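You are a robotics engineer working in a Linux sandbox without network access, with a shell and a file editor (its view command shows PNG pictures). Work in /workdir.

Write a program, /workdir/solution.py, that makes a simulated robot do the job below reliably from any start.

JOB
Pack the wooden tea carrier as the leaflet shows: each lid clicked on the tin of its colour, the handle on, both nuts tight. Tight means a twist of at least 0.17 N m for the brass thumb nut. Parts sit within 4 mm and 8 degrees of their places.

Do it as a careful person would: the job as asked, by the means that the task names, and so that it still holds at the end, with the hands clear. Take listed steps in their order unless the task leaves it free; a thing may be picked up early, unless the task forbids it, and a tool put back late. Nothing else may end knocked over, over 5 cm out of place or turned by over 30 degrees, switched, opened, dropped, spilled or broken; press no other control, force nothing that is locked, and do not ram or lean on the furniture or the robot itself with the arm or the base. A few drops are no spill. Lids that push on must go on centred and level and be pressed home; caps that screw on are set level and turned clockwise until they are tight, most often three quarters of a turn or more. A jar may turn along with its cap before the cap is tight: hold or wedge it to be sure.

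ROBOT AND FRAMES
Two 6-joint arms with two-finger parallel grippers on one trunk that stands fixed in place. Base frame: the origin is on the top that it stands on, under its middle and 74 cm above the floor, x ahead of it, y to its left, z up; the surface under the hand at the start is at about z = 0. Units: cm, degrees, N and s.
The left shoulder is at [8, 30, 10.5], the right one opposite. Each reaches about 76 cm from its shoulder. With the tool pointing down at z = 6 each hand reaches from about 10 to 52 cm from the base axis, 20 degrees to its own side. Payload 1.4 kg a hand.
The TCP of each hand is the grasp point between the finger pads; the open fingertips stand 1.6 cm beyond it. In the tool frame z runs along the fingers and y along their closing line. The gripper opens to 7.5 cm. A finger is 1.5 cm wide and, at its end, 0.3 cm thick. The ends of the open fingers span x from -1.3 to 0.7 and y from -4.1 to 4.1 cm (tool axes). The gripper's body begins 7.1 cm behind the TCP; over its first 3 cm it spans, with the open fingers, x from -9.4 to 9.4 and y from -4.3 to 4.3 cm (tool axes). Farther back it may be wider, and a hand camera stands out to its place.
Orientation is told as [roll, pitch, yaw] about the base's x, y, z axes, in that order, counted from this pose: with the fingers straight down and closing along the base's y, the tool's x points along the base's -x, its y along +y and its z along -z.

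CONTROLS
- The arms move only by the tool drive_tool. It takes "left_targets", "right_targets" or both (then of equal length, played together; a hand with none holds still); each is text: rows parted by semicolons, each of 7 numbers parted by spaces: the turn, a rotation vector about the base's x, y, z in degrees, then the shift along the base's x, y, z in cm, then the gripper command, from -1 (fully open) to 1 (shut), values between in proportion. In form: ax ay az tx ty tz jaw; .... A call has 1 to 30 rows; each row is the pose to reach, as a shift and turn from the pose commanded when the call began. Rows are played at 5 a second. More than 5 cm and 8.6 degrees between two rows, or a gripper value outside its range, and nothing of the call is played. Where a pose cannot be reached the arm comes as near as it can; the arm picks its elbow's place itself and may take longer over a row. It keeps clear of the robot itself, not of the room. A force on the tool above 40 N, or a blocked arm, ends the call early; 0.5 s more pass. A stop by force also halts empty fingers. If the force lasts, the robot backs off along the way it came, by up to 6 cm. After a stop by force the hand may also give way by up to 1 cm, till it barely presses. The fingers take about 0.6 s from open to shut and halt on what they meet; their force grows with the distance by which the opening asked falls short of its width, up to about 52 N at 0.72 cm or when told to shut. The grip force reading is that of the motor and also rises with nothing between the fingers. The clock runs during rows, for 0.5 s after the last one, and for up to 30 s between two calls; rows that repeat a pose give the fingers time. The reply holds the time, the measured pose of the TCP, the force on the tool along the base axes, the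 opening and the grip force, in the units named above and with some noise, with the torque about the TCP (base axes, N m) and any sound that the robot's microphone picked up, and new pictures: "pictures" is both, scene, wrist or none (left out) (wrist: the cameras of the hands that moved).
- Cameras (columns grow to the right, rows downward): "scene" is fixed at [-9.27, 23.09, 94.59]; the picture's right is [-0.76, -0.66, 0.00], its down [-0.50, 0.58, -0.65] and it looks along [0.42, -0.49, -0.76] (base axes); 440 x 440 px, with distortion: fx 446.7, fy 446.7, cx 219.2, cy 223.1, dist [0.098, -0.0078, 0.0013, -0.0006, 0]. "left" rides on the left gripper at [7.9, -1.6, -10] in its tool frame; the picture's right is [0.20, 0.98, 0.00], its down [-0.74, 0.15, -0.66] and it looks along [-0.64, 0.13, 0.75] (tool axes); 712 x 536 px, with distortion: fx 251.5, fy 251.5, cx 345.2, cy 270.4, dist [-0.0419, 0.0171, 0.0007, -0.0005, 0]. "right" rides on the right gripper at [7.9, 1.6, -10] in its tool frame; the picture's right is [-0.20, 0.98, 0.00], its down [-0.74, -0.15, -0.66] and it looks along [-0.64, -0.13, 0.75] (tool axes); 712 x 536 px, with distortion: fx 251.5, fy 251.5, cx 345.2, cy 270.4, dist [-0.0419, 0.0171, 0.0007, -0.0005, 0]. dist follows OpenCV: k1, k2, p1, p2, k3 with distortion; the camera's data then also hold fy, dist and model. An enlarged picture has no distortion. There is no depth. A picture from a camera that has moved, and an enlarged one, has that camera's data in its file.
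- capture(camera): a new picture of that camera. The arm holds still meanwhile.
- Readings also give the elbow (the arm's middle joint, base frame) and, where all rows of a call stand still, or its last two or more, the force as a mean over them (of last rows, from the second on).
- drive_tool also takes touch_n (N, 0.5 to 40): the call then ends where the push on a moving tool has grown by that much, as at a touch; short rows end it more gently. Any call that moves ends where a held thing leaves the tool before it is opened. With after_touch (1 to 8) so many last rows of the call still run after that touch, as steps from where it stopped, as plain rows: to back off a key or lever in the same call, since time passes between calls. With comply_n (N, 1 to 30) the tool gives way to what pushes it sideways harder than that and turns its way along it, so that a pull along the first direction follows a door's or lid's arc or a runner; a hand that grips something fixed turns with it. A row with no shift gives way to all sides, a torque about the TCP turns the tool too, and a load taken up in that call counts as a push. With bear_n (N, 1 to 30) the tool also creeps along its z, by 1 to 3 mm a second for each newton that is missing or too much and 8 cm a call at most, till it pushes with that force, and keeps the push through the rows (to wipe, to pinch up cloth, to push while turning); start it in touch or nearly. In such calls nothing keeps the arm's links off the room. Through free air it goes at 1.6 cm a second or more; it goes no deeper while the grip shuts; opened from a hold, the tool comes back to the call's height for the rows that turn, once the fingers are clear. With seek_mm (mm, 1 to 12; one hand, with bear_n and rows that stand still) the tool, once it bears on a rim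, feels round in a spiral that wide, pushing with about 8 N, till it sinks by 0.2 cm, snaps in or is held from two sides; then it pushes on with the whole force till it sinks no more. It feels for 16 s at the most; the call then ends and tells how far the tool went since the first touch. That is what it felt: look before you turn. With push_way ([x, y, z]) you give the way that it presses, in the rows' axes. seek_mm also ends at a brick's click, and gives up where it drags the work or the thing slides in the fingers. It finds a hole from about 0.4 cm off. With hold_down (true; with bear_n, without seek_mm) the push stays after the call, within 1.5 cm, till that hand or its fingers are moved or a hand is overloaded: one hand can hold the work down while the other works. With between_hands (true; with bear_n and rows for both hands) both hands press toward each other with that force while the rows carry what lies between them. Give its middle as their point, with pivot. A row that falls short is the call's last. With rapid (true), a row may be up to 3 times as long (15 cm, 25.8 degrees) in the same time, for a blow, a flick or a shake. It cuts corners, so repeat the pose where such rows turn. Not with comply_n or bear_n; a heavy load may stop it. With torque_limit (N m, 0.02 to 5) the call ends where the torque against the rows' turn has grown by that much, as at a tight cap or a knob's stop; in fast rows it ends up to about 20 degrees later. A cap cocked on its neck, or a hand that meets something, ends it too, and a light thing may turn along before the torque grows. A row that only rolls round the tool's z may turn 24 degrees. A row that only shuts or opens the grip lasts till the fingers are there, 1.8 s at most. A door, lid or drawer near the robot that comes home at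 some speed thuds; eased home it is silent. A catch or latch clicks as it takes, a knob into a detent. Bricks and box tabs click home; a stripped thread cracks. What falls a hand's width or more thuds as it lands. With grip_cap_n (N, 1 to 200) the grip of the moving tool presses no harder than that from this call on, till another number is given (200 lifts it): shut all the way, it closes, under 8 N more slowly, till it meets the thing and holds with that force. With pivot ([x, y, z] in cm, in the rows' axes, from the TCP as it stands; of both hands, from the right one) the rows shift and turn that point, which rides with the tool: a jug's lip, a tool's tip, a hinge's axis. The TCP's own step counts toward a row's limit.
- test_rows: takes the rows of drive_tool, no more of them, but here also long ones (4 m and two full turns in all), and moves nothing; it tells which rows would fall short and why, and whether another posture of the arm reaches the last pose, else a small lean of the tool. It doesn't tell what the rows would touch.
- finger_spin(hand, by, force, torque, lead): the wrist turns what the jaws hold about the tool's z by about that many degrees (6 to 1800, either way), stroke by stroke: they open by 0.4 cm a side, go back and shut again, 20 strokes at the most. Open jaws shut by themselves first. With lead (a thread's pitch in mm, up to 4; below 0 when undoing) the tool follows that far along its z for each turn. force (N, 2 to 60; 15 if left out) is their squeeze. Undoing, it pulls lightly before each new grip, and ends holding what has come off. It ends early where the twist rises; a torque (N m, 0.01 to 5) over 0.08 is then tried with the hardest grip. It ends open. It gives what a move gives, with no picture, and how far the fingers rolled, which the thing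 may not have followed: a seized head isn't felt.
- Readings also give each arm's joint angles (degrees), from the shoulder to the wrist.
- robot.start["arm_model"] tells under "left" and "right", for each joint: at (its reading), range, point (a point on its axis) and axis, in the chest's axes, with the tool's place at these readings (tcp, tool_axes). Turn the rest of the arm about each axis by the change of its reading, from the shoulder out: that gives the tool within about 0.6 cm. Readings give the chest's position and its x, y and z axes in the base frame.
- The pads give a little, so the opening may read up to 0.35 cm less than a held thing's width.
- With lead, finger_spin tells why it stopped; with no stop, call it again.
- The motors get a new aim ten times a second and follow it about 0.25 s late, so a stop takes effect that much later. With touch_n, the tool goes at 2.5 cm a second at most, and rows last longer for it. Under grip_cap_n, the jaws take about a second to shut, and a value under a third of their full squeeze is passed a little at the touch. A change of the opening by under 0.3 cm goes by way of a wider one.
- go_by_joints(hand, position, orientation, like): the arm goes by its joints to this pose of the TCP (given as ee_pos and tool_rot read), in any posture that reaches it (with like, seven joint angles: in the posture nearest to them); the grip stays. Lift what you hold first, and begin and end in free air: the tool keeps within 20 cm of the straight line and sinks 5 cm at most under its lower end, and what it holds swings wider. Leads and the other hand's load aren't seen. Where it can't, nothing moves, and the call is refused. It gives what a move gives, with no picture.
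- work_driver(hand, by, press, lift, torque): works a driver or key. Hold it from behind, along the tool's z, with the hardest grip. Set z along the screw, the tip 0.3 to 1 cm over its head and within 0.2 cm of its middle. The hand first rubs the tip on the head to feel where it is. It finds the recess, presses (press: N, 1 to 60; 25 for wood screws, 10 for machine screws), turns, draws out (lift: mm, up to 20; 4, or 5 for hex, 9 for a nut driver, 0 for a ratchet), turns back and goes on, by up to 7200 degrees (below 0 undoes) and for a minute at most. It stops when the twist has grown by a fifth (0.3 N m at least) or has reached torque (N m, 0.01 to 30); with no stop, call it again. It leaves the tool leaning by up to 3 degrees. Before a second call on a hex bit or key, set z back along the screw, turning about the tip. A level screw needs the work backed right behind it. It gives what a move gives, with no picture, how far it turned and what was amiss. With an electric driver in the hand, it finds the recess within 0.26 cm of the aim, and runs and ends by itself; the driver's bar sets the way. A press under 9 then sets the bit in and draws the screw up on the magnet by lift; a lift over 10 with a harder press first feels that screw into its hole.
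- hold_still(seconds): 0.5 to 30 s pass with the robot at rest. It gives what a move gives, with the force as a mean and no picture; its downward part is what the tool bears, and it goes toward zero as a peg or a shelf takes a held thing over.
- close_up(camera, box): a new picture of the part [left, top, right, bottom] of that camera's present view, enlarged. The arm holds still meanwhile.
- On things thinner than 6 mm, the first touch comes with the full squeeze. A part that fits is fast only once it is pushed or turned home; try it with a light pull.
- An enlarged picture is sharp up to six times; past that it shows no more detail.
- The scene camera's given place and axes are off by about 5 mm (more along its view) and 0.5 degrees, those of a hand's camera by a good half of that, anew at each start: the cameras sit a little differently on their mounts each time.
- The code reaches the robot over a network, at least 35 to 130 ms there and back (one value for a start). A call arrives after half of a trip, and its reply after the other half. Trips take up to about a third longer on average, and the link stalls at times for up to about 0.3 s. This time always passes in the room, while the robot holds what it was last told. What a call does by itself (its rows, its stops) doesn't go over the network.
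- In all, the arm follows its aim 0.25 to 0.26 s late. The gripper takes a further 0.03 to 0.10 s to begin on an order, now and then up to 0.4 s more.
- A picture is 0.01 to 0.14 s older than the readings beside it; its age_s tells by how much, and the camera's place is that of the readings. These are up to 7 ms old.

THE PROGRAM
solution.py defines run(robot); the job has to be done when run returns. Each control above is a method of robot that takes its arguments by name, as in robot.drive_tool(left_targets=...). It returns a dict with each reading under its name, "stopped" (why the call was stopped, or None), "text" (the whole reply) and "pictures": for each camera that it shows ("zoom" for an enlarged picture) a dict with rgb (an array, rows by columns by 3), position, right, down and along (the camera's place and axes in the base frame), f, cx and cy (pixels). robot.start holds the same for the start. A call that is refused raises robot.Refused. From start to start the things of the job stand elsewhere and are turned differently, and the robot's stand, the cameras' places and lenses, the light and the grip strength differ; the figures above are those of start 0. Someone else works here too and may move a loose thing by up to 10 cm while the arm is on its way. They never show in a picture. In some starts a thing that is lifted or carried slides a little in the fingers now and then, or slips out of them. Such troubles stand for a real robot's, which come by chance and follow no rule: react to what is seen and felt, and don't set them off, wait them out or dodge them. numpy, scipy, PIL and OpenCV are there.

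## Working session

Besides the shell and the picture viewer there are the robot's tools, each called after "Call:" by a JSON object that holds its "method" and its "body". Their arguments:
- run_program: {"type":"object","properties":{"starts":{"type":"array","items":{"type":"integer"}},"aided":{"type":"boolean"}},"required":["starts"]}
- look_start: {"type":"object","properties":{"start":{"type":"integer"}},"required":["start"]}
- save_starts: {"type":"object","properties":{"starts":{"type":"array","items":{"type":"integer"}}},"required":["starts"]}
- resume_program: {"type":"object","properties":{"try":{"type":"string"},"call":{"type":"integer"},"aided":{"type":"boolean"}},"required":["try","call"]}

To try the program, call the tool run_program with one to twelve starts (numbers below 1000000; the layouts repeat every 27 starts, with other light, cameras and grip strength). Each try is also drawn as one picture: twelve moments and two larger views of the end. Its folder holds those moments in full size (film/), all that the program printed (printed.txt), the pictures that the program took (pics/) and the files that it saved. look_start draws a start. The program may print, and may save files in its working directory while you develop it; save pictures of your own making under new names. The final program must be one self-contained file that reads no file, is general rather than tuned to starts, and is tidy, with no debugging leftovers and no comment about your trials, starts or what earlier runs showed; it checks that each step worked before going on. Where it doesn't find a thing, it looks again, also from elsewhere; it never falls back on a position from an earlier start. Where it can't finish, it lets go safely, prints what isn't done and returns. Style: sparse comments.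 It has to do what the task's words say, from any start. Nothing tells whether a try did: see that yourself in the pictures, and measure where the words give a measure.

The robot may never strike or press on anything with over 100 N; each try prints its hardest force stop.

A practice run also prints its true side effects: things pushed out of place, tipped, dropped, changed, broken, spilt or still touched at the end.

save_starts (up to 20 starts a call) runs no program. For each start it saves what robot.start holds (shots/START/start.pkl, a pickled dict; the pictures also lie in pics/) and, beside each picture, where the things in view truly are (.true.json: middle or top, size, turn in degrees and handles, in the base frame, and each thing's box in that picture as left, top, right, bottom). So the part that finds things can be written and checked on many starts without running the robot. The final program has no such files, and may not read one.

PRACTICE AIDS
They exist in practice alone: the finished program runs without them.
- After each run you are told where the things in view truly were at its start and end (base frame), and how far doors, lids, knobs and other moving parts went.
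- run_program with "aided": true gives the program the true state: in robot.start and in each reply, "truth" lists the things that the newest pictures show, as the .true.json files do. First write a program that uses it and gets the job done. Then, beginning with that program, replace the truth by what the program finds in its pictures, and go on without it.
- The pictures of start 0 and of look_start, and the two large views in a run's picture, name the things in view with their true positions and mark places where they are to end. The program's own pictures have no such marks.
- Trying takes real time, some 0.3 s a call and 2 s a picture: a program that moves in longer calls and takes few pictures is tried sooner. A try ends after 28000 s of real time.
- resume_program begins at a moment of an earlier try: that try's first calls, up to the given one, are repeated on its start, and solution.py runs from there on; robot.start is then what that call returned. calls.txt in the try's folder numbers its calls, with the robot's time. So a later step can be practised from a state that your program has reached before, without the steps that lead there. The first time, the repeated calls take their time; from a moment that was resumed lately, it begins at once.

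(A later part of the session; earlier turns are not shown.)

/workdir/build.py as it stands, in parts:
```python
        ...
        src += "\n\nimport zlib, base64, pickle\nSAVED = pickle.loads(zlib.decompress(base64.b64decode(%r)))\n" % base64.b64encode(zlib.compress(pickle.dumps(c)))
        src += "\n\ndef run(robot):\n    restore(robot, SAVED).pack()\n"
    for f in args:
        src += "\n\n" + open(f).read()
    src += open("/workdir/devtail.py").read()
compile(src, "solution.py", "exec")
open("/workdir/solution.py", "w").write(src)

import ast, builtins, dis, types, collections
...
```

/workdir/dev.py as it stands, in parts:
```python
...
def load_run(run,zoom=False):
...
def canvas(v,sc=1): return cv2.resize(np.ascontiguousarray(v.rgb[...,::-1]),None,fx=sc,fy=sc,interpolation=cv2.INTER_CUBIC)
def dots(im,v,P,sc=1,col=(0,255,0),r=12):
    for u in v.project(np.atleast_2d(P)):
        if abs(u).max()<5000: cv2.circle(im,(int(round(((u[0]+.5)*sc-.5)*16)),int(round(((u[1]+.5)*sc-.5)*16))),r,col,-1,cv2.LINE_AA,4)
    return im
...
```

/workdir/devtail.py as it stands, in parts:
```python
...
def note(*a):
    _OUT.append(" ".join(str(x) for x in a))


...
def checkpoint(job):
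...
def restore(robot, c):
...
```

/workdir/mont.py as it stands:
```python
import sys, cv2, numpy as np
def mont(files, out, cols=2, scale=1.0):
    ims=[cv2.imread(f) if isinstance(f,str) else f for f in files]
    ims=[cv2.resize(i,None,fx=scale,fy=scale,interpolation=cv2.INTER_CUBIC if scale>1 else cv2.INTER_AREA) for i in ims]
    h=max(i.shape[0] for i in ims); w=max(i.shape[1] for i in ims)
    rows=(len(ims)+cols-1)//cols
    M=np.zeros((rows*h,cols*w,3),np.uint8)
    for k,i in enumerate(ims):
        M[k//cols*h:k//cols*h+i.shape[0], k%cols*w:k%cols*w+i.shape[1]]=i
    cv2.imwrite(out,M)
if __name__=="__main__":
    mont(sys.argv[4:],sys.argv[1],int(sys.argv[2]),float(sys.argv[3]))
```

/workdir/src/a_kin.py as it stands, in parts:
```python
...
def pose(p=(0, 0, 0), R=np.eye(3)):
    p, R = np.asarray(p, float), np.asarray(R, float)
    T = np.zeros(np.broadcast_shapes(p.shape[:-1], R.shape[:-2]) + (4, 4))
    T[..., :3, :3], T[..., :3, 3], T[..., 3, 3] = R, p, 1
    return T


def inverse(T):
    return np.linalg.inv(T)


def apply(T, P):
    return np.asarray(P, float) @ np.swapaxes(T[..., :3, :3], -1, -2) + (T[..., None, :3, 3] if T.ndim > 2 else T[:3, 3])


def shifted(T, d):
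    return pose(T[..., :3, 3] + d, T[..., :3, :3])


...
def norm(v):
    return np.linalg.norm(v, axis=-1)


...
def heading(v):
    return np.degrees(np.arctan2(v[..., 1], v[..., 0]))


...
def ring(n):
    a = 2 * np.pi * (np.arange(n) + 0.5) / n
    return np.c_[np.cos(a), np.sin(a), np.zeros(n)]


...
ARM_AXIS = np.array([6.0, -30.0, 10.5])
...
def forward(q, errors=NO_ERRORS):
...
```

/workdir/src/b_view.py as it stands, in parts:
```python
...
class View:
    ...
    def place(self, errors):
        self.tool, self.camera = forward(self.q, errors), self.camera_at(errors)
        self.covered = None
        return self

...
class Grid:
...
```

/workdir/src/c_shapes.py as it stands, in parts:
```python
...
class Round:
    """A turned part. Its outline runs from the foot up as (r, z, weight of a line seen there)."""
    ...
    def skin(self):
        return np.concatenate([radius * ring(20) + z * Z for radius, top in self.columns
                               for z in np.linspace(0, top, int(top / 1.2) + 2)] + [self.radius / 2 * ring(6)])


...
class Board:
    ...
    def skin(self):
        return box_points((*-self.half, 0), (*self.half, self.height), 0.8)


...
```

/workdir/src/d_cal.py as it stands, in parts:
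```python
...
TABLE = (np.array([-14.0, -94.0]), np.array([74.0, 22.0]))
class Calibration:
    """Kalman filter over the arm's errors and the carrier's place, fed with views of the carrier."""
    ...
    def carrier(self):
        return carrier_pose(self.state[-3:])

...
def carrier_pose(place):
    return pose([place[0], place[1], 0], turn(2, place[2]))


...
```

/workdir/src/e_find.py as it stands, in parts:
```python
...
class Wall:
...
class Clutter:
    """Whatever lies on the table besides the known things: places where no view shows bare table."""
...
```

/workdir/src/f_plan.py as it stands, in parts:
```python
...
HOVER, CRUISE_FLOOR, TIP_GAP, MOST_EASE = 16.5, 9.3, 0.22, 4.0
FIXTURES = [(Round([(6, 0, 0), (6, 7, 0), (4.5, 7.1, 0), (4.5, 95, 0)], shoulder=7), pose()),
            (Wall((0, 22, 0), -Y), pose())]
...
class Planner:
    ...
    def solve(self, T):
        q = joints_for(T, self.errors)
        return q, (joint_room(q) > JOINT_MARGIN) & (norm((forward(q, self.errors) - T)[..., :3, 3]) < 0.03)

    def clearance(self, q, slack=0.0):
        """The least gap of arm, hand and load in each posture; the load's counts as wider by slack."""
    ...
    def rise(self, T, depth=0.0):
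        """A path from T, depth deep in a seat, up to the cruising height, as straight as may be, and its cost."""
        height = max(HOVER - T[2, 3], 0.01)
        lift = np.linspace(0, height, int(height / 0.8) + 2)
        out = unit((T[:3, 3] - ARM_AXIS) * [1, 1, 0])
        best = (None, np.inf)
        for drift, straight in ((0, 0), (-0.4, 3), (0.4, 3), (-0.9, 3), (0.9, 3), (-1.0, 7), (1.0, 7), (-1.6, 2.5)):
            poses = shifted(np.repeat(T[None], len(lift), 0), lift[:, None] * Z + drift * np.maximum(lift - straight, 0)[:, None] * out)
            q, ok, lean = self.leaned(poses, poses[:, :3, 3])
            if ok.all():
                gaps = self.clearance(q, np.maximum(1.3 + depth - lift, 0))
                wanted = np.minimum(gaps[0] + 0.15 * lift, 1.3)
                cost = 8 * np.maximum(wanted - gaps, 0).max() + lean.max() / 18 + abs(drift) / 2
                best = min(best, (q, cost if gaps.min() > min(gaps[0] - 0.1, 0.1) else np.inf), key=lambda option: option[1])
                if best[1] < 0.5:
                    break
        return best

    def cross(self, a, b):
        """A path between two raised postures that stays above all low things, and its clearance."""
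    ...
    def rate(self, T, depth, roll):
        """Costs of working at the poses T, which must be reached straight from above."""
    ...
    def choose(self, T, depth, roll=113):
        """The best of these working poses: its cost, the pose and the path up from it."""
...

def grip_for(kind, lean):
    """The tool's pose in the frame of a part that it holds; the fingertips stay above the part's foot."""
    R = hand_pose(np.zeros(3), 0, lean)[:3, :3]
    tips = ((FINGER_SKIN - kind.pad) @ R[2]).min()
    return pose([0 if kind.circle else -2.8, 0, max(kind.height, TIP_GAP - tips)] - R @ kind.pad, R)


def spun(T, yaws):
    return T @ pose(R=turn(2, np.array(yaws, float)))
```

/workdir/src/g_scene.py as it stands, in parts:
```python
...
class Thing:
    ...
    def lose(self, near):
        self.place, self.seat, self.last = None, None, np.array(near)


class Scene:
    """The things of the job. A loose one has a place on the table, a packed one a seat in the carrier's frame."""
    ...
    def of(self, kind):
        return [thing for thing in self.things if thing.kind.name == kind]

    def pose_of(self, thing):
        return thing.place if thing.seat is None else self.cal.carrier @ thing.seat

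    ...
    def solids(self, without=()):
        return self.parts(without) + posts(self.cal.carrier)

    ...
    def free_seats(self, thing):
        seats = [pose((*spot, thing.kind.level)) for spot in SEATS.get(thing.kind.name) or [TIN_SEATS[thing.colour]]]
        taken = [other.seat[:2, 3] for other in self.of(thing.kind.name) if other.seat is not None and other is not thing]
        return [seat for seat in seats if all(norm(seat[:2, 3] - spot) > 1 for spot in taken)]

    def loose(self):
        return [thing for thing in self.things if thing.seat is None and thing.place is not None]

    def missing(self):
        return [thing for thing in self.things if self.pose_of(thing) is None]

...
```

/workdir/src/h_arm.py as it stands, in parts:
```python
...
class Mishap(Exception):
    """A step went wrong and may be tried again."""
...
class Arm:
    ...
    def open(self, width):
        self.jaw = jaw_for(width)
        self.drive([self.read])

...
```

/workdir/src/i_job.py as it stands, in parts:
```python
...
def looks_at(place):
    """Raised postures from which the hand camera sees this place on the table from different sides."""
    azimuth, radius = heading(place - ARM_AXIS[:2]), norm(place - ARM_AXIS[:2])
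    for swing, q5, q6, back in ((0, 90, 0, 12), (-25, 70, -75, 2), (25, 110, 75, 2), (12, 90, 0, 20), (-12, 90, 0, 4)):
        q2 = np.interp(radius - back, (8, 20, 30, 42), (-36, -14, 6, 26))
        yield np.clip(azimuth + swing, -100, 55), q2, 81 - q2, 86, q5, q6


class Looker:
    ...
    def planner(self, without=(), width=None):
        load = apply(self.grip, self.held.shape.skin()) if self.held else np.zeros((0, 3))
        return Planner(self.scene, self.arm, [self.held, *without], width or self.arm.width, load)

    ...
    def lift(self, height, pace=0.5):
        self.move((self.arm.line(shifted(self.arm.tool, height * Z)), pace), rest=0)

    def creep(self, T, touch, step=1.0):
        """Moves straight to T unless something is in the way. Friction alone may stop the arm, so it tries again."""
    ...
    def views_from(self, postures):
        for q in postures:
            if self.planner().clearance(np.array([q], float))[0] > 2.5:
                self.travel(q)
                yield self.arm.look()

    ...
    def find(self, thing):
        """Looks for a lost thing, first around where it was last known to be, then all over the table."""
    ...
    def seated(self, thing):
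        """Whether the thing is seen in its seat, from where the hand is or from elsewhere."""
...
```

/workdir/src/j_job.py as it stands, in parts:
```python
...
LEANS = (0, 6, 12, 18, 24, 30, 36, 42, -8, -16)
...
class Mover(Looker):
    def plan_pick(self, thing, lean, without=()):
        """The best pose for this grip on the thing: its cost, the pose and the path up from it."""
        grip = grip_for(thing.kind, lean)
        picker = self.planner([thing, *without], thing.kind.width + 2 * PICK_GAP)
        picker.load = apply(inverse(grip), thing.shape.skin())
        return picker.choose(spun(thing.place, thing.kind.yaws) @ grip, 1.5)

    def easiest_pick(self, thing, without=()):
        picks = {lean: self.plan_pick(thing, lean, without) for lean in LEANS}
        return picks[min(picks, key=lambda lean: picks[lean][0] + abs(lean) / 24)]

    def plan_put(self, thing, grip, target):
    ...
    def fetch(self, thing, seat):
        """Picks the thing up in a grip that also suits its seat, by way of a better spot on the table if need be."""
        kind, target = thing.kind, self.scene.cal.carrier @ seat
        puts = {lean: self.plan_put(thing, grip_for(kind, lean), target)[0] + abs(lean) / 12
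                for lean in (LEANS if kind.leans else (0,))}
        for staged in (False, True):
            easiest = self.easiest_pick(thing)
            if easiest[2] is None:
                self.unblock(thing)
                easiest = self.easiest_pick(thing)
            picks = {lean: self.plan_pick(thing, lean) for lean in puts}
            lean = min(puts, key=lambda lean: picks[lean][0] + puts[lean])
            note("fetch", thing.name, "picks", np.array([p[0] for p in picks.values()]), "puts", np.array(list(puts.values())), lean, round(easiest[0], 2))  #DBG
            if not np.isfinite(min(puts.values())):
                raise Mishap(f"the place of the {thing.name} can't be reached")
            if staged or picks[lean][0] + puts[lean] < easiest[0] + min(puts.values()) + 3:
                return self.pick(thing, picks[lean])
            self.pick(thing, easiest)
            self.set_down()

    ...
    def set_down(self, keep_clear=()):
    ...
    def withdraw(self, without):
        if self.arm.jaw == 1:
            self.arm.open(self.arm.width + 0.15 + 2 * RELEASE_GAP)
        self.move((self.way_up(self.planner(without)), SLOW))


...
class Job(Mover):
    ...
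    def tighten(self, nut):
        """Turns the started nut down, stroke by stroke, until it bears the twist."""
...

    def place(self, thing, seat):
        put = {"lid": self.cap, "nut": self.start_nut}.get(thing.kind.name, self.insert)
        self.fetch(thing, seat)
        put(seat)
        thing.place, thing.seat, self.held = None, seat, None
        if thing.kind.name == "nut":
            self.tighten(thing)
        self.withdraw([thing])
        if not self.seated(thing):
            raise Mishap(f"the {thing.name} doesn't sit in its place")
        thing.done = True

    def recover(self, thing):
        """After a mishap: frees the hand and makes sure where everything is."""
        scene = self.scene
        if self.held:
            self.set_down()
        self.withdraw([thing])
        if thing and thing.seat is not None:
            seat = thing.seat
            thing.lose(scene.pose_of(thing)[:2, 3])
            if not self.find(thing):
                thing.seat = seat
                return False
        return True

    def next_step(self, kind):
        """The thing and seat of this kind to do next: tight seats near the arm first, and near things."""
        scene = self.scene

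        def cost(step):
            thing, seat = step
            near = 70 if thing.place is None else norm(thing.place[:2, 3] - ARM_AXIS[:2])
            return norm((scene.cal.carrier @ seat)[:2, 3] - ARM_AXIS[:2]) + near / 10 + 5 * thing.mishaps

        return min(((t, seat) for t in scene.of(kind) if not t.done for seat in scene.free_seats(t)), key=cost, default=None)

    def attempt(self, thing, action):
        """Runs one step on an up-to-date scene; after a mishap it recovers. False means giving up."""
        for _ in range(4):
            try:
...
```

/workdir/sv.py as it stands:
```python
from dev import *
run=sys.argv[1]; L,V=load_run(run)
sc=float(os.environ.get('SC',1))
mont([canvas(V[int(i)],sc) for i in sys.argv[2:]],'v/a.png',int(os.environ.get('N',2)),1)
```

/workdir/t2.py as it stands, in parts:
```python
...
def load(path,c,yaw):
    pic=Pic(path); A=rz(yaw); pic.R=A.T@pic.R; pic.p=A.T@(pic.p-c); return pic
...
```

```bash
cd /workdir && cat > off.py <<'EOF'
from dev import *
class ArmStub:
    def __init__(s, sc): s.scene=sc; s.q=np.array([0,-5,86,86,90,0.]); s.width=7.5
    def reaches(s,*a): return True
    @property
    def tool(s): return forward(s.q,s.scene.cal.errors)
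def layout(s):
    T={}
    for c in ['scene','right','left']:
        for t in json.load(open(f'shots/{s}/pics/000_{c}.true.json'))['things']: T[(t['name'],tuple(t['centre']))]=t
    T=list(T.values())
    car=[t for t in T if 'carrier' in t['name']][0]
    sc=Scene(); sc.cal=Calibration([*car['centre'][:2],car['yaw']])
    for t in T:
        for th in sc.things:
            if th.place is None and (th.name in t['name']) and 'gift' not in t['name']:
                th.place=carrier_pose([*t['centre'][:2],t['yaw']]); break
    xs=[T[0,3] for _,T in sc.solids()]; ys=[T[1,3] for _,T in sc.solids()]
    sc.walls=[(Wall((max(xs)+6,0,0),(-.947,0,.32)),pose()),(Wall((0,min(ys)-9.5,0),Y),pose())]
    return sc
def fake_job(sc):
    job=Job.__new__(Job); job.scene=sc; job.held=None; job.grip=None; job.arm=ArmStub(sc)
    return job
def from_ckpt(run,k):
    c=pickle.load(open(run+'/ckpt.pkl','rb'))[k]
    sc=Scene(); sc.cal.state, sc.cal.cov = c["state"], c["cov"]
    for t, d in zip(sc.things, c["things"]): vars(t).update(d)
    sc.walls = [(Wall(*w), pose()) for w in c["walls"]]
    cl = Clutter.__new__(Clutter); cl.grid, cl.gap = Grid(*TABLE, 0.4), np.float32(c["gap"]) / 20; sc.clutter = [(cl, pose())]
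    return fake_job(sc)
EOF
cat > t24.py <<'EOF'
from off import *
for k in (0,16):
    job=from_ckpt('runs/021_start12',k); sc=job.scene; bar=sc.of('handle')[0]; print(k,bar.place[:2,3],heading(bar.place[:3,0]), sc.cal.state[-3:])
    for along in (-5,-2.8,0,2.8,5):
      for lean in (0,12,24,-16):
        grip=grip_for(bar.kind,lean); grip[0,3]+=along+2.8
        p=job.planner([bar],bar.kind.width+1.5); p.load=apply(inverse(grip),bar.shape.skin())
        T=spun(bar.place,bar.kind.yaws)@grip
        q,ok=p.solve(T)
        c=p.choose(T,1.5)[0]
        print(along,lean,q[:,5].round(),ok,p.clearance(q,np.inf).round(2),p.rate(T,1.5,113).round(2),round(c,2))
EOF
python3 t24.py
```

```text
0 [16.784 -0.18 ] -0.5576365876788059 [ 21.268 -20.153 -83.407]
-5 0 [  68. -114.] [ True  True] [-2.11  1.11] [inf inf] inf
-5 12 [  75. -120.] [ True False] [-4.4   1.06] [inf inf] inf
-5 24 [  82. -128.] [ True False] [-4.34  0.92] [inf inf] inf
-5 -16 [  60. -106.] [ True  True] [0.92 1.22] [0.91 0.79] inf
-2.8 0 [  65. -110.] [ True  True] [0.09 1.39] [ inf 0.79] inf
-2.8 12 [  71. -117.] [ True False] [-2.35  1.3 ] [inf inf] inf
-2.8 24 [  77. -125.] [ True False] [-4.25  1.16] [inf inf] inf
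-2.8 -16 [  56. -101.] [ True  True] [0.91 1.46] [0.73 1.  ] inf
0 0 [  60. -105.] [ True  True] [1.42 1.63] [0.46 0.84] inf
0 12 [  66. -112.] [ True  True] [0.45 1.61] [2.79 0.77] inf
0 24 [  72. -120.] [ True False] [-1.47  1.47] [inf inf] inf
0 -16 [ 52. -96.] [ True  True] [ 0.69 -0.63] [1.41  inf] inf
2.8 0 [  56. -100.] [ True  True] [ 1.13 -0.18] [0.5 inf] inf
2.8 12 [  61. -107.] [ True  True] [1.38 1.81] [0.47 0.84] inf
2.8 24 [  67. -115.] [ True  True] [0.65 1.74] [1.67  inf] inf
2.8 -16 [ 49. -90.] [ True  True] [ 0.45 -3.43] [2.73  inf] inf
5 0 [ 53. -95.] [ True  True] [ 0.87 -2.04] [0.8 inf] inf
5 12 [  58. -103.] [ True  True] [ 1.1 -0.2] [0.51  inf] inf
5 24 [  63. -111.] [ True  True] [1.25 1.5 ] [0.5  0.94] inf
5 -16 [ 46. -86.] [ True  True] [ 0.25 -5.63] [4.23  inf] inf
16 [16.784 -0.18 ] -0.5576365876788059 [ 21.306 -20.143 -83.32 ]
-5 0 [  68. -114.] [ True  True] [-2.11  0.2 ] [inf inf] inf
-5 12 [  75. -120.] [ True False] [-4.4 -0.3] [inf inf] inf
-5 24 [  82. -128.] [ True False] [-4.34 -0.3 ] [inf inf] inf
-5 -16 [  60. -106.] [ True  True] [-0.07  0.73] [ inf 1.56] inf
-2.8 0 [  65. -110.] [ True  True] [-0.21  0.73] [ inf 1.59] inf
-2.8 12 [  71. -117.] [ True False] [-2.35  0.59] [inf inf] inf
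-2.8 24 [  77. -125.] [ True False] [-4.25 -0.22] [inf inf] inf
-2.8 -16 [  56. -101.] [ True  True] [-0.3   0.73] [ inf 1.81] inf
0 0 [  60. -105.] [ True  True] [-0.3   0.74] [ inf 1.67] inf
0 12 [  66. -112.] [ True  True] [0.13 0.73] [5.49 1.61] inf
0 24 [  72. -120.] [ True False] [-1.47  0.73] [inf inf] inf
0 -16 [ 52. -96.] [ True  True] [-0.3  -0.63] [inf inf] inf
2.8 0 [  56. -100.] [ True  True] [-0.3  -0.18] [inf inf] inf
2.8 12 [  61. -107.] [ True  True] [-0.3   0.73] [ inf 1.73] inf
2.8 24 [  67. -115.] [ True  True] [0.41 0.73] [3.06  inf] inf
2.8 -16 [ 49. -90.] [ True  True] [-0.3  -3.43] [inf inf] inf
5 0 [ 53. -95.] [ True  True] [-0.3  -2.04] [inf inf] inf
5 12 [  58. -103.] [ True  True] [-0.3 -0.2] [inf inf] inf
5 24 [  63. -111.] [ True  True] [-0.05  0.74] [ inf 1.73] inf
5 -16 [ 46. -86.] [ True  True] [-0.29 -5.63] [inf inf] inf
```

```bash
cd /workdir && cat > t25.py <<'EOF'
from off import *
L,V=load_run('runs/021_start12')
c=pickle.load(open('runs/021_start12/ckpt.pkl','rb'))[0]
ims=[]
for i in (5,6):
    v=V[i].place(c['state'][:22]); im=canvas(v,1)
    for r,z,col in ((6,0,(0,255,0)),(6,7,(0,0,255)),(4.5,15,(255,0,0))):
        dots(im,v,r*ring(60)+z*Z,1,col,16)
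    ims.append(im)
cv2.imwrite('v/a.png',np.hstack(ims))
EOF
python3 t25.py
```

```text
(no output)
```

View /workdir/v/a.png

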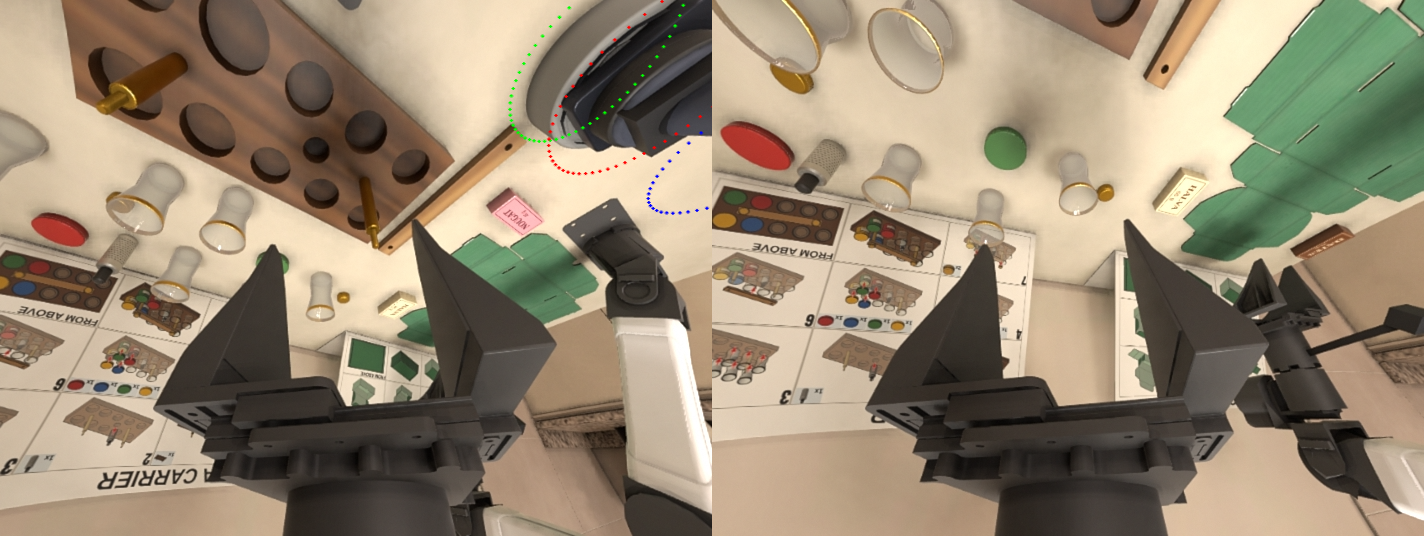

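```bash
cd /workdir && python3 - <<'EOF'
import re
def sub(path,a,b,n=1):
    s=open(path).read(); assert s.count(a)>=1,(path,a); open(path,'w').write(s.replace(a,b)) 
sub('src/f_plan.py','''        best = (None, np.inf)
        for drift, straight in ((0, 0), (-0.4, 3), (0.4, 3), (-0.9, 3), (0.9, 3), (-1.0, 7), (1.0, 7), (-1.6, 2.5)):
            poses = shifted(np.repeat(T[None], len(lift), 0), lift[:, None] * Z + drift * np.maximum(lift - straight, 0)[:, None] * out)
''','''        side, best = np.cross(Z, out), (None, np.inf)
        drifts = [(slope * out, straight) for slope, straight in RISES] + [(slope * side, depth + 0.5) for slope in (-0.5, 0.5)]
        for drift, straight in drifts:
            poses = shifted(np.repeat(T[None], len(lift), 0), lift[:, None] * Z + np.maximum(lift - straight, 0)[:, None] * drift)
''')
sub('src/f_plan.py','lean.max() / 18 + abs(drift) / 2','lean.max() / 18 + norm(drift) / 2')
sub('src/f_plan.py','FIXTURES = [','RISES = ((0, 0), (-0.4, 3), (0.4, 3), (-0.9, 3), (0.9, 3), (-1.0, 7), (1.0, 7), (-1.6, 2.5))  # outward slope, from what height\nFIXTURES = [')
sub('src/f_plan.py','def grip_for(kind, lean):','def grip_for(kind, lean, along=-2.8):')
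sub('src/f_plan.py','pose([0 if kind.circle else -2.8, 0,','pose([0 if kind.circle else along, 0,')
sub('src/j_job.py','''    def plan_pick(self, thing, lean, without=()):
        """The best pose for this grip on the thing: its cost, the pose and the path up from it."""
        grip = grip_for(thing.kind, lean)
''','''    def plan_pick(self, thing, grip, without=()):
        """The best pose for this grip on the thing: its cost, the pose and the path up from it."""
''')
sub('src/j_job.py','''        picks = {lean: self.plan_pick(thing, lean, without) for lean in LEANS}
        return picks[min(picks, key=lambda lean: picks[lean][0] + abs(lean) / 24)]
''','''        grips = itertools.product(LEANS, (0,) if thing.kind.circle else (-2.8, 0, 2.8))
        picks = {grip: self.plan_pick(thing, grip_for(thing.kind, *grip), without) for grip in grips}
        return picks[min(picks, key=lambda grip: picks[grip][0] + abs(grip[0]) / 24)]
''')
sub('src/j_job.py','picks = {lean: self.plan_pick(thing, lean) for lean in puts}','picks = {lean: self.plan_pick(thing, grip_for(kind, lean)) for lean in puts}')
EOF
python3 t24.py | awk '$2==0 || NF<8' ; cat src/d_cal.py | sed -n 1,132p
```

```text
-5 0 [  68. -114.] [ True  True] [-2.11  1.11] [inf inf] inf
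-2.8 0 [  65. -110.] [ True  True] [0.09 1.39] [ inf 0.79] inf
0 0 [  60. -105.] [ True  True] [1.42 1.63] [0.46 0.84] 7.2
2.8 0 [  56. -100.] [ True  True] [ 1.13 -0.18] [0.5 inf] 7.37
5 0 [ 53. -95.] [ True  True] [ 0.87 -2.04] [0.8 inf] 7.85
-5 0 [  68. -114.] [ True  True] [-2.11  0.2 ] [inf inf] inf
-2.8 0 [  65. -110.] [ True  True] [-0.21  0.73] [ inf 1.59] inf
0 0 [  60. -105.] [ True  True] [-0.3   0.74] [ inf 1.67] inf
2.8 0 [  56. -100.] [ True  True] [-0.3  -0.18] [inf inf] inf
5 0 [ 53. -95.] [ True  True] [-0.3  -2.04] [inf inf] inf
# ---------------------------------------------------------------- calibration

TABLE = (np.array([-14.0, -94.0]), np.array([74.0, 22.0]))


class Calibration:
    """Kalman filter over the arm's errors and the carrier's place, fed with views of the carrier."""

    def __init__(self, place=(0.0, 0.0, 0.0)):
        self.state = np.r_[NO_ERRORS, place]
        self.cov = spread(*ERROR_SPREAD, 2, 2, 6)

    @property
    def errors(self):
        return self.state[:-3]

    @property
    def carrier(self):
        return carrier_pose(self.state[-3:])

    def moved(self, place):
        """A copy for a carrier that now stands at about this place."""
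        other = Calibration(place)
        other.state[:-3], other.cov = self.errors, self.cov.copy()
        other.loosen(0.7, 2.5)
        return other

    def loosen(self, shift, spin):
        self.cov[-3:, -3:] += spread(shift, shift, spin)

    def sensitivity(self, view, state):
        """How the carrier would appear in the view for this state, and how that changes with state and joint play."""
        def appears(s, play=0.0):
            return view.camera @ inverse(view.camera_at(s[:-3], play)) @ carrier_pose(s[-3:])

        T = appears(state)
        J = np.array([difference(appears(state + d), T) for d in 0.01 * np.eye(len(state))]).T * 100
        K = np.array([difference(appears(state, d), T) for d in np.diag(JOINT_PLAY)]).T
        return T, J, K @ K.T + spread(.02, .02, .02, .03, .03, .03)

    def match(self, view, blockers=(), seeds=1):
        view.place(self.errors)
        T, J, noise = self.sensitivity(view, self.state)
        cov = J @ self.cov @ J.T + noise
        reach = np.clip(3 * np.sqrt(np.trace(cov[:3, :3])), 0.5, 1.5)
        starts = [np.zeros(6)] + list(np.random.default_rng(0).multivariate_normal(np.zeros(6), cov, seeds - 1))
        return max((Fit([view], Frame(), T, 4 * cov, reach, blockers, nudged(T, s)) for s in starts),
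                   key=lambda fit: fit.support)

    def learn(self, view, fit):
        state = self.state
        for _ in range(3):
            T, J, noise = self.sensitivity(view, state)
            noise = noise + fit.cov
            gain = self.cov @ J.T @ np.linalg.inv(J @ self.cov @ J.T + noise)
            state = self.state + gain @ (difference(fit.pose, T) + J @ (state - self.state))
        keep = np.eye(len(state)) - gain @ J
        self.state, self.cov = state, keep @ self.cov @ keep.T + gain @ noise @ gain.T


def carrier_pose(place):
    return pose([place[0], place[1], 0], turn(2, place[2]))


def posts(carrier):
    return [(POST, carrier @ pose([x, 0, 0])) for x in (-POST_X, POST_X)]


class Frame:
    """The carrier's tray and posts as one shape to fit."""

    def edges(self, eye):
        tray = CARRIER.edges(eye)
        seen = ~hidden(tray[0], eye, posts(pose()))
        sets = [[column[seen] for column in tray]]
        for _, T in posts(pose()):
            P, *rest = POST.edges(eye - T[:3, 3])
            sets.append([P + T[:3, 3], *rest])
        return tuple(np.concatenate(column) for column in zip(*sets))


def guess_board(views, board, is_wood, others=()):
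    """The place (x, y, yaw up to a half turn) where a wooden rectangle fits the views best."""
    grid = Grid(*TABLE, 0.5)
    total, seen = 0, 0
    for view in views:
        image, valid = view.plane(grid, board.height)
        wood = is_wood(*np.moveaxis((image + 3) / view.table_colour(), -1, 0))
        total, seen = total + valid * np.where(wood, 1.0, -1.0), seen + valid
    evidence = total / np.maximum(seen, 1)
    for shape, T in others:
        evidence[shape.distance(apply(inverse(T), grid.points + Z)) < 0.5] = -1
    offsets, best = grid.offsets(norm(board.half) + 2), (-np.inf,)
    for yaw in range(0, 180, 3):
        gap = (abs(offsets @ turn(2, yaw)[:2, :2]) - board.half).max(-1)
        score = convolve(evidence, np.where(gap < 0, 1.0, -0.5 * (gap < 2)))
        best = max(best, (score.max(), *grid.points.reshape(-1, 3)[score.argmax(), :2], yaw))
    return np.array(best[1:], float)


def dark_wood(r, g, b):
    return (g < 0.55) & (r > 1.02 * g) & (r < 2.2 * g) & (b > 0.55 * g)


def light_wood(r, g, b):
    return (r > 1.12 * g) & (r < 1.6 * g) & (b > 0.55 * g) & (b < 0.92 * g)


def calibrate(views):
    """Finds the carrier in the views and learns the arm's errors from it; None if it isn't there."""
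    place = guess_board(views, CARRIER, dark_wood)
    outline = apply(carrier_pose(place), [(x, y, DECK) for x, y, _ in CARRIER.pockets])
    views = sorted(views, key=lambda v: -v.shows(outline).sum() + norm(v.eye - outline.mean(0)) / 20)
    tries = []
    for first in views[:3]:
        for flip in (0, 180):
            cal = Calibration(place + [0, 0, flip])
            fit = cal.match(first, seeds=6)
            tries.append((fit.support, fit.count, cal, first, fit))
        support, count, cal, view, fit = max(tries, key=lambda t: t[0])
        if support > 0.8 and count > 150:
            break
    if support < 0.65:
        return None
    cal.learn(view.place(cal.errors), fit)
    for _ in range(2):
        for other in [v for v in views if v is not view]:
            fit = cal.match(other, seeds=2)
            if fit.support > 0.65 and fit.count > 80:
                cal.learn(other, fit)
                views.remove(other)
    return cal
```

```bash
cd /workdir && python3 - <<'EOF'
def sub(path,a,b):
    s=open(path).read(); assert s.count(a)==1,(path,a,s.count(a)); open(path,'w').write(s.replace(a,b)) 
sub('src/f_plan.py','Round([(6, 0, 0), (6, 7, 0),','Round([(5.6, 0, 0), (5.6, 7, 0),')
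s=open('src/j_job.py').read()
i=s.index('    def place(self, thing, seat):')
s=s[:i]+'''    def place(self, thing, seat):
        if thing.seat is None:
            self.fetch(thing, seat)
            {"lid": self.cap, "nut": self.start_nut}.get(thing.kind.name, self.insert)(seat)
            thing.place, thing.seat, self.held = None, seat, None
        if thing.kind.name == "nut":
            self.tighten(thing)
        self.withdraw([thing])
        if not self.seated(thing):
            raise Mishap(f"the {thing.name} doesn't sit in its place")
        thing.done = True

    def recover(self, thing):
        """After a mishap: frees the hand and makes sure where the thing is."""
        if self.held:
            self.set_down()
        self.withdraw([thing])
        if thing and thing.seat is not None:
            seat = thing.seat
            thing.lose(self.scene.pose_of(thing)[:2, 3])
            if not self.find(thing):
                thing.seat = seat

    def next_step(self, kind):
        """The thing and seat of this kind to do next: tight seats near the arm first, and near things."""
        scene = self.scene

        def cost(step):
            thing, seat = step
            near = 70 if thing.place is None else norm(thing.place[:2, 3] - ARM_AXIS[:2])
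            return norm((scene.cal.carrier @ seat)[:2, 3] - ARM_AXIS[:2]) + near / 10 + 5 * thing.mishaps

        return min(((t, seat) for t in scene.of(kind) if not t.done for seat in scene.free_seats(t)), key=cost, default=None)

    def attempt(self, action, thing=None):
        """Runs one step on an up-to-date scene; after a mishap it recovers and returns False."""
        for count in range(4):
            try:
                if count:
                    self.recover(thing)
                    return False
                for lost in self.scene.missing():
                    if not self.find(lost):
                        lost.mishaps += 2
                        raise Mishap(f"the {lost.name} wasn't found")
                action()
                return True
            except Mishap as mishap:
                print(mishap)
                note("MISHAP", mishap)  #DBG
        raise Mishap("the hand can't get free")

    def pack(self):
        any(self.attempt(self.make_room) for _ in range(4))
        for kind in ("infuser", "glass", "tin", "lid", "handle", "nut"):
            while step := self.next_step(kind):
                checkpoint(self)  #DBG
                step[0].mishaps += not self.attempt(lambda: self.place(*step), step[0])
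                if max(thing.mishaps for thing in self.scene.things) > 5:
                    raise Mishap("too many tries have failed")
        checkpoint(self)  #DBG

    def retire(self):
        """Lets go of whatever is still held, once it rests on something, and raises the hand clear."""
        if self.held:
            self.creep(shifted(self.arm.tool, -(self.arm.tool @ self.grip)[2, 3] * Z), 6)
            self.held = None
        self.withdraw([])
        next(self.views_from(looks_at(self.scene.cal.carrier[:2, 3])), None)


def run(robot):
    job = Job(robot)
    for steps in ((job.survey, job.pack), (job.retire,)):
        try:
            for step in steps:
                step()
        except (Mishap, robot.Refused) as trouble:
            print(trouble)
    left = [thing.name for thing in job.scene.things if not thing.done]
    print("not done: " + ", ".join(left) if left else "the carrier is packed")
'''
open('src/j_job.py','w').write(s)
EOF
sed -i 's/^def run(robot):\\n    restore(robot, SAVED).pack()/XX/' build.py
python3 - <<'EOF'
s=open('/workdir/build.py').read()
s=s.replace('''"\\n\\ndef run(robot):\\n    restore(robot, SAVED).pack()\\n"''','''"\\n\\ndef run(robot):\\n    job = restore(robot, SAVED)\\n    job.pack()\\n    job.retire()\\n"''')
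open('/workdir/build.py','w').write(s)
EOF
grep -n "SAVED" build.py; python3 build.py
```

```text
10:        src += "\n\nimport zlib, base64, pickle\nSAVED = pickle.loads(zlib.decompress(base64.b64decode(%r)))\n" % base64.b64encode(zlib.compress(pickle.dumps(c)))
11:        src += "\n\ndef run(robot):\n    job = restore(robot, SAVED)\n    job.pack()\n    job.retire()\n"
```

Call:
{"method": "run_program", "body": {"starts": [27,28,30,31,33,34,35,36,37,38,39,40]}}

```text
start 27: the simulator could not run this start; take another

start 28: the simulator could not run this start; take another

start 30: the simulator could not run this start; take another

start 31: the simulator could not run this start; take another

start 33: the program ran to its end; ended at 374 s after 202 calls; force stops 0; side effects: none; picture: runs/022_start33/film.png
truly, at the start (base frame, cm): wooden tea carrier middle [24.9, -28.9, 6.5], turned -74.0 degrees; tea glass middle [49.4, -13.4, 3.8], turned 125.0 degrees; tea glass middle [64.1, -13.0, 3.8], turned 56.0 degrees; tea glass middle [45.5, -34.7, 3.8], turned 67.0 degrees; tea glass middle [55.4, -34.4, 3.8], turned 61.0 degrees; tea glass middle [52.8, -24.9, 3.8], turned -154.0 degrees; tea glass middle [32.7, -51.7, 3.8], turned 2.0 degrees; red tin middle [47.0, -62.8, 2.9], turned -63.0 degrees; blue tin middle [14.7, -52.9, 2.9], turned -10.0 degrees; green tin middle [32.8, -63.6, 2.9], turned -82.0 degrees; yellow tin middle [24.9, -53.6, 2.9], turned -56.0 degrees; tea infuser middle [39.7, -62.3, 3.9], turned 161.0 degrees; wooden handle bar middle [43.3, -4.9, 0.7], turned 2.0 degrees; red lid middle [54.7, -46.0, 0.6], turned 24.0 degrees; blue lid middle [42.3, -53.9, 0.6], turned -66.0 degrees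; green lid middle [54.9, -63.4, 0.6], turned -95.0 degrees
truly, at the end (base frame, cm): wooden tea carrier middle [24.9, -28.9, 6.5], turned -74.0 degrees; tea glass middle [49.4, -13.4, 3.8], turned 125.0 degrees; tea glass middle [64.1, -13.0, 3.8], turned 56.0 degrees; tea glass middle [45.5, -34.7, 3.8], turned 67.0 degrees; tea glass middle [55.4, -34.4, 3.8], turned 61.0 degrees; tea glass middle [52.8, -24.9, 3.8], turned -154.0 degrees; tea glass middle [32.7, -51.7, 3.8], turned 2.0 degrees; red tin middle [47.0, -62.8, 2.9], turned -63.0 degrees; blue tin middle [14.7, -52.9, 2.9], turned -10.0 degrees; green tin middle [32.8, -63.6, 2.9], turned -82.0 degrees; yellow tin middle [24.9, -53.6, 2.9], turned -56.0 degrees; tea infuser middle [39.7, -62.3, 3.9], turned 161.0 degrees; wooden handle bar middle [43.3, -4.9, 0.7], turned 2.0 degrees; red lid middle [54.7, -46.0, 0.6], turned 24.0 degrees; blue lid middle [42.3, -53.9, 0.6], turned -66.0 degrees; green lid middle [54.9, -63.4, 0.6], turned -95.0 degrees
the glass wasn't found
the glass wasn't found
the glass wasn't found
the glass wasn't found
the glass wasn't found
too many tries have failed
not done: red tin, green tin, blue tin, yellow tin, red lid, green lid, blue lid, yellow lid, glass, glass, glass, glass, glass, glass, infuser, handle, nut, nut
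calls 203 shots 98 cpu 87

start 34: the simulator could not run this start; take another

start 35: the simulator could not run this start; take another

start 36: the simulator could not run this start; take another

start 37: the simulator could not run this start; take another

start 38: the simulator could not run this start; take another

start 39: the simulator could not run this start; take another

start 40: the simulator could not run this start; take another
```

```bash
cd /workdir; ls runs | tail -14; grep -n "cand glass" runs/022_start33/notes.txt | head -44 | cut -c1-100; grep survey runs/022_start33/notes.txt; free -g | head -2
```

```text
021_start2
021_start5
022_start27
022_start28
022_start30
022_start31
022_start33
022_start34
022_start35
022_start36
022_start37
022_start38
022_start39
022_start40
37:   cand glass [ 50.69 -13.54] 0.97 yellow
38:   cand glass [ 54.1  -25.02] 0.94 yellow
39:   cand glass [ 46.78 -34.78] 0.92 yellow
40:   cand glass [ 56.7  -34.53] 0.9 yellow
41:   cand glass [ 33.97 -51.87] 0.86 yellow
42:   cand glass [ 52.5  -61.71] 0.31 None
43:   cand glass [-10.23 -41.12] 0.29 red
44:   cand glass [-10.06 -41.82] 0.27 red
45:   cand glass [54.56 12.94] 0.23 green
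46:   cand glass [ 13.42 -28.01] 0.21 None
47:   cand glass [ 13.5  -29.03] 0.19 None
48:   cand glass [-12.43 -35.98] 0.19 None
49:   cand glass [ 14.93 -47.32] 0.18 None
50:   cand glass [-10.65 -35.86] 0.18 None
51:   cand glass [-12.32 -41.16] 0.1 red
52:   cand glass [-13.03 -45.61] 0.07 red
74:   cand glass [ 52.5  -61.71] 0.31 None
75:   cand glass [ 13.42 -28.01] 0.21 None
76:   cand glass [ 13.5  -29.03] 0.19 None
77:   cand glass [-12.43 -35.98] 0.19 None
78:   cand glass [-10.65 -35.86] 0.18 None
79:   cand glass [-13.17 -41.  ] 0.1 red
83:   cand glass [ 37.79 -46.89] 0.37 None
84:   cand glass [ 46.98 -40.84] 0.33 red
85:   cand glass [23.14  2.34] 0.26 green
86:   cand glass [21.78 -6.22] 0.21 None
87:   cand glass [ 9.88 12.02] 0.14 None
88:   cand glass [ 30.47 -45.92] 0.14 None
90:   cand glass [ 22.35 -58.93] 0.41 None
91:   cand glass [ 45.98 -60.12] 0.41 red
92:   cand glass [ 30.81 -56.17] 0.33 None
93:   cand glass [ 38.01 -48.47] 0.27 blue
94:   cand glass [ 47.42 -42.3 ] 0.24 red
95:   cand glass [ 24.74 -48.17] 0.22 None
97:   cand glass [ 30.52 -57.81] 0.31 green
98:   cand glass [23.14  2.34] 0.26 green
99:   cand glass [ 24.63 -49.29] 0.24 yellow
100:   cand glass [ 37.98 -49.89] 0.22 blue
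101:   cand glass [21.78 -6.22] 0.21 None
102:   cand glass [ 22.09 -60.77] 0.2 yellow
104:   cand glass [23.14  2.34] 0.26 green
105:   cand glass [ -3.01 -50.69] 0.22 None
106:   cand glass [21.78 -6.22] 0.21 None
107:   cand glass [ -3.01 -52.  ] 0.2 None
survey [  0.     0.28  -0.27  -2.65   0.19  -0.99   0.32  -0.09  -0.3    0.08  -0.22   0.02   0.12  -0.7   -0.33   0.03   0.02   0.13  -0.    -0.05   0.01  -0.29  26.18 -29.04 285.72] [ 67.57 -35.76  10.85] [-0.95  0.02  0.31] 21 ['glass']
               total        used        free      shared  buff/cache   available
Mem:               3           0           3           0           0           3
```

```bash
cd /workdir && ls -la runs/022_start27 runs/022_start40; cat runs/022_start27/printed.txt 2>/dev/null | tail -3; cat > t26.py <<'EOF'
from off import *
for s in range(27):
    sc=layout(s); 
    far=sorted(((norm(t.place[:2,3]-ARM_AXIS[:2]),t.name,t.place[:2,3]) for t in sc.loose()),key=lambda a:-a[0])[:2]
    print(s,sc.cal.state[-3:],[(round(a,1),b,c) for a,b,c in far])
EOF
python3 t26.py | cut -c1-150
```

```text
runs/022_start27:
total 136
drwxr-xr-x  4 agent agent  4096 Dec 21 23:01 .
drwxr-xr-x 52 agent agent  4096 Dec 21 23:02 ..
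drwxr-xr-x  2 agent agent 20480 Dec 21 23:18 .link
drwxr-xr-x  2 agent agent 12288 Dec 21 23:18 pics
-rw-r--r--  1 agent agent    29 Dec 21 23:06 printed.txt
-rw-r--r--  1 agent agent 89201 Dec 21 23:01 solution.py

runs/022_start40:
total 128
drwxr-xr-x  4 agent agent  4096 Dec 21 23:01 .
drwxr-xr-x 52 agent agent  4096 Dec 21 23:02 ..
drwxr-xr-x  2 agent agent 20480 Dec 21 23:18 .link
drwxr-xr-x  2 agent agent 12288 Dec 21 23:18 pics
-rw-r--r--  1 agent agent     0 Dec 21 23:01 printed.txt
-rw-r--r--  1 agent agent 89201 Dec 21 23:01 solution.py
the glass isn't where it was
0 [ 24.1 -17.6 -80. ] [(np.float64(58.6), 'glass', array([58.2, -3.4])), (np.float64(54.8), 'handle', array([49.8,  3. ]))]
1 [ 23.9 -30.5 -96. ] [(np.float64(61.4), 'blue lid', array([ 58.1, -62.5])), (np.float64(54.6), 'red tin', array([ 45.4, -67.8]))]
2 [ 29.  -30.5 -90. ] [(np.float64(59.1), 'blue lid', array([ 49.8, -69.7])), (np.float64(52.5), 'glass', array([ 55.4, -12.3]))]
3 [ 27.1 -30.5 -90. ] [(np.float64(58.8), 'blue lid', array([ 51. , -67.9])), (np.float64(56.5), 'red tin', array([ 54.9, -58.4]))]
4 [ 22.5 -35.9 -93. ] [(np.float64(61.0), 'glass', array([ 50.4, -71.8])), (np.float64(59.0), 'blue lid', array([ 33.6, -82.2]))]
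5 [ 22.1 -31.4  92. ] [(np.float64(60.5), 'infuser', array([ 48. , -73.5])), (np.float64(57.2), 'red tin', array([ 58.3, -53.1]))]
6 [ 24.9 -28.9 -74. ] [(np.float64(60.5), 'glass', array([ 64.1, -13. ])), (np.float64(59.2), 'green lid', array([ 54.9, -63.4]))]
7 [ 26.9 -28.8 -88. ] [(np.float64(61.4), 'green lid', array([ 54.1, -68.1])), (np.float64(50.9), 'blue lid', array([ 53.2, -49. ]))]
8 [ 22.  -22.3 -90. ] [(np.float64(54.7), 'glass', array([55. , -5.7])), (np.float64(53.2), 'red lid', array([ 48.9, -61.5]))]
9 [ 29.  -30.5 -90. ] [(np.float64(60.4), 'blue lid', array([ 49.6, -71.8])), (np.float64(52.7), 'infuser', array([ 58.7, -28.5]))]
10 [ 24.2 -20.4 -97. ] [(np.float64(61.7), 'glass', array([58.6,  2.2])), (np.float64(55.9), 'red tin', array([ 54.2, -58.3]))]
11 [ 25. -31. -85.] [(np.float64(61.0), 'glass', array([ 58.5, -61. ])), (np.float64(59.8), 'green tin', array([ 48.9, -71.6]))]
12 [ 19.3 -20.7 -90. ] [(np.float64(48.0), 'blue lid', array([ 48.8, -51.7])), (np.float64(45.7), 'glass', array([ 48.9, -14.2]))]
13 [ 25.1 -30.5 -77. ] [(np.float64(59.5), 'green lid', array([ 50.7, -69.3])), (np.float64(54.9), 'infuser', array([ 56. , -52.7]))]
14 [ 20.9 -15.4  86. ] [(np.float64(62.9), 'glass', array([57.4,  6.2])), (np.float64(56.5), 'blue tin', array([ 54.5, -59. ]))]
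15 [ 24.5 -35.  -92. ] [(np.float64(61.2), 'green lid', array([ 50. , -72.6])), (np.float64(50.6), 'green tin', array([ 27.9, -75.6]))]
16 [ 24.1 -29.9 -79. ] [(np.float64(57.2), 'blue lid', array([ 54.9, -59.7])), (np.float64(56.1), 'green lid', array([ 58.6, -49.4]))]
17 [ 29.  -30.5 -90. ] [(np.float64(57.3), 'glass', array([ 56.9, -56.4])), (np.float64(53.8), 'red lid', array([ 39.7, -72. ]))]
18 [ 29.  -30.5 -90. ] [(np.float64(60.1), 'glass', array([61.8, -7.7])), (np.float64(53.1), 'red lid', array([ 49.9, -59.8]))]
19 [ 28.2 -30.3 -88. ] [(np.float64(55.6), 'glass', array([57.4, -8.9])), (np.float64(55.4), 'infuser', array([ 54.9, -56.1]))]
20 [ 22.6 -24.  -89. ] [(np.float64(53.0), 'infuser', array([55. , -9.8])), (np.float64(52.6), 'red tin', array([ 53.2, -53.2]))]
21 [ 22.1 -25.  -89. ] [(np.float64(52.7), 'yellow tin', array([ 52.6, -54.6])), (np.float64(50.2), 'glass', array([ 53.3, -13.2]))]
22 [ 22.9 -25.6 -81. ] [(np.float64(53.8), 'glass', array([54. , -5.6])), (np.float64(51.1), 'glass', array([ 53.7, -48.3]))]
23 [ 26.8 -28.9 -91. ] [(np.float64(59.3), 'red lid', array([ 54.4, -64.3])), (np.float64(57.2), 'yellow lid', array([ 57.4, -55.2]))]
24 [ 22.8 -35.  -90. ] [(np.float64(55.7), 'blue lid', array([ 43.6, -71.1])), (np.float64(50.7), 'green lid', array([ 27.8, -75.8]))]
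25 [ 22.7 -34.  -93. ] [(np.float64(61.2), 'green lid', array([ 48.1, -74.4])), (np.float64(50.9), 'red tin', array([ 45.3, -62.3]))]
26 [ 24.  -35.5 -90. ] [(np.float64(62.4), 'green lid', array([ 55.7, -67.7])), (np.float64(53.6), 'red lid', array([ 35.5, -74.8]))]
```

```bash
cd /workdir && SC=0.9 python3 sv.py runs/022_start33 7 8 11 12
```

```text
(no output)
```

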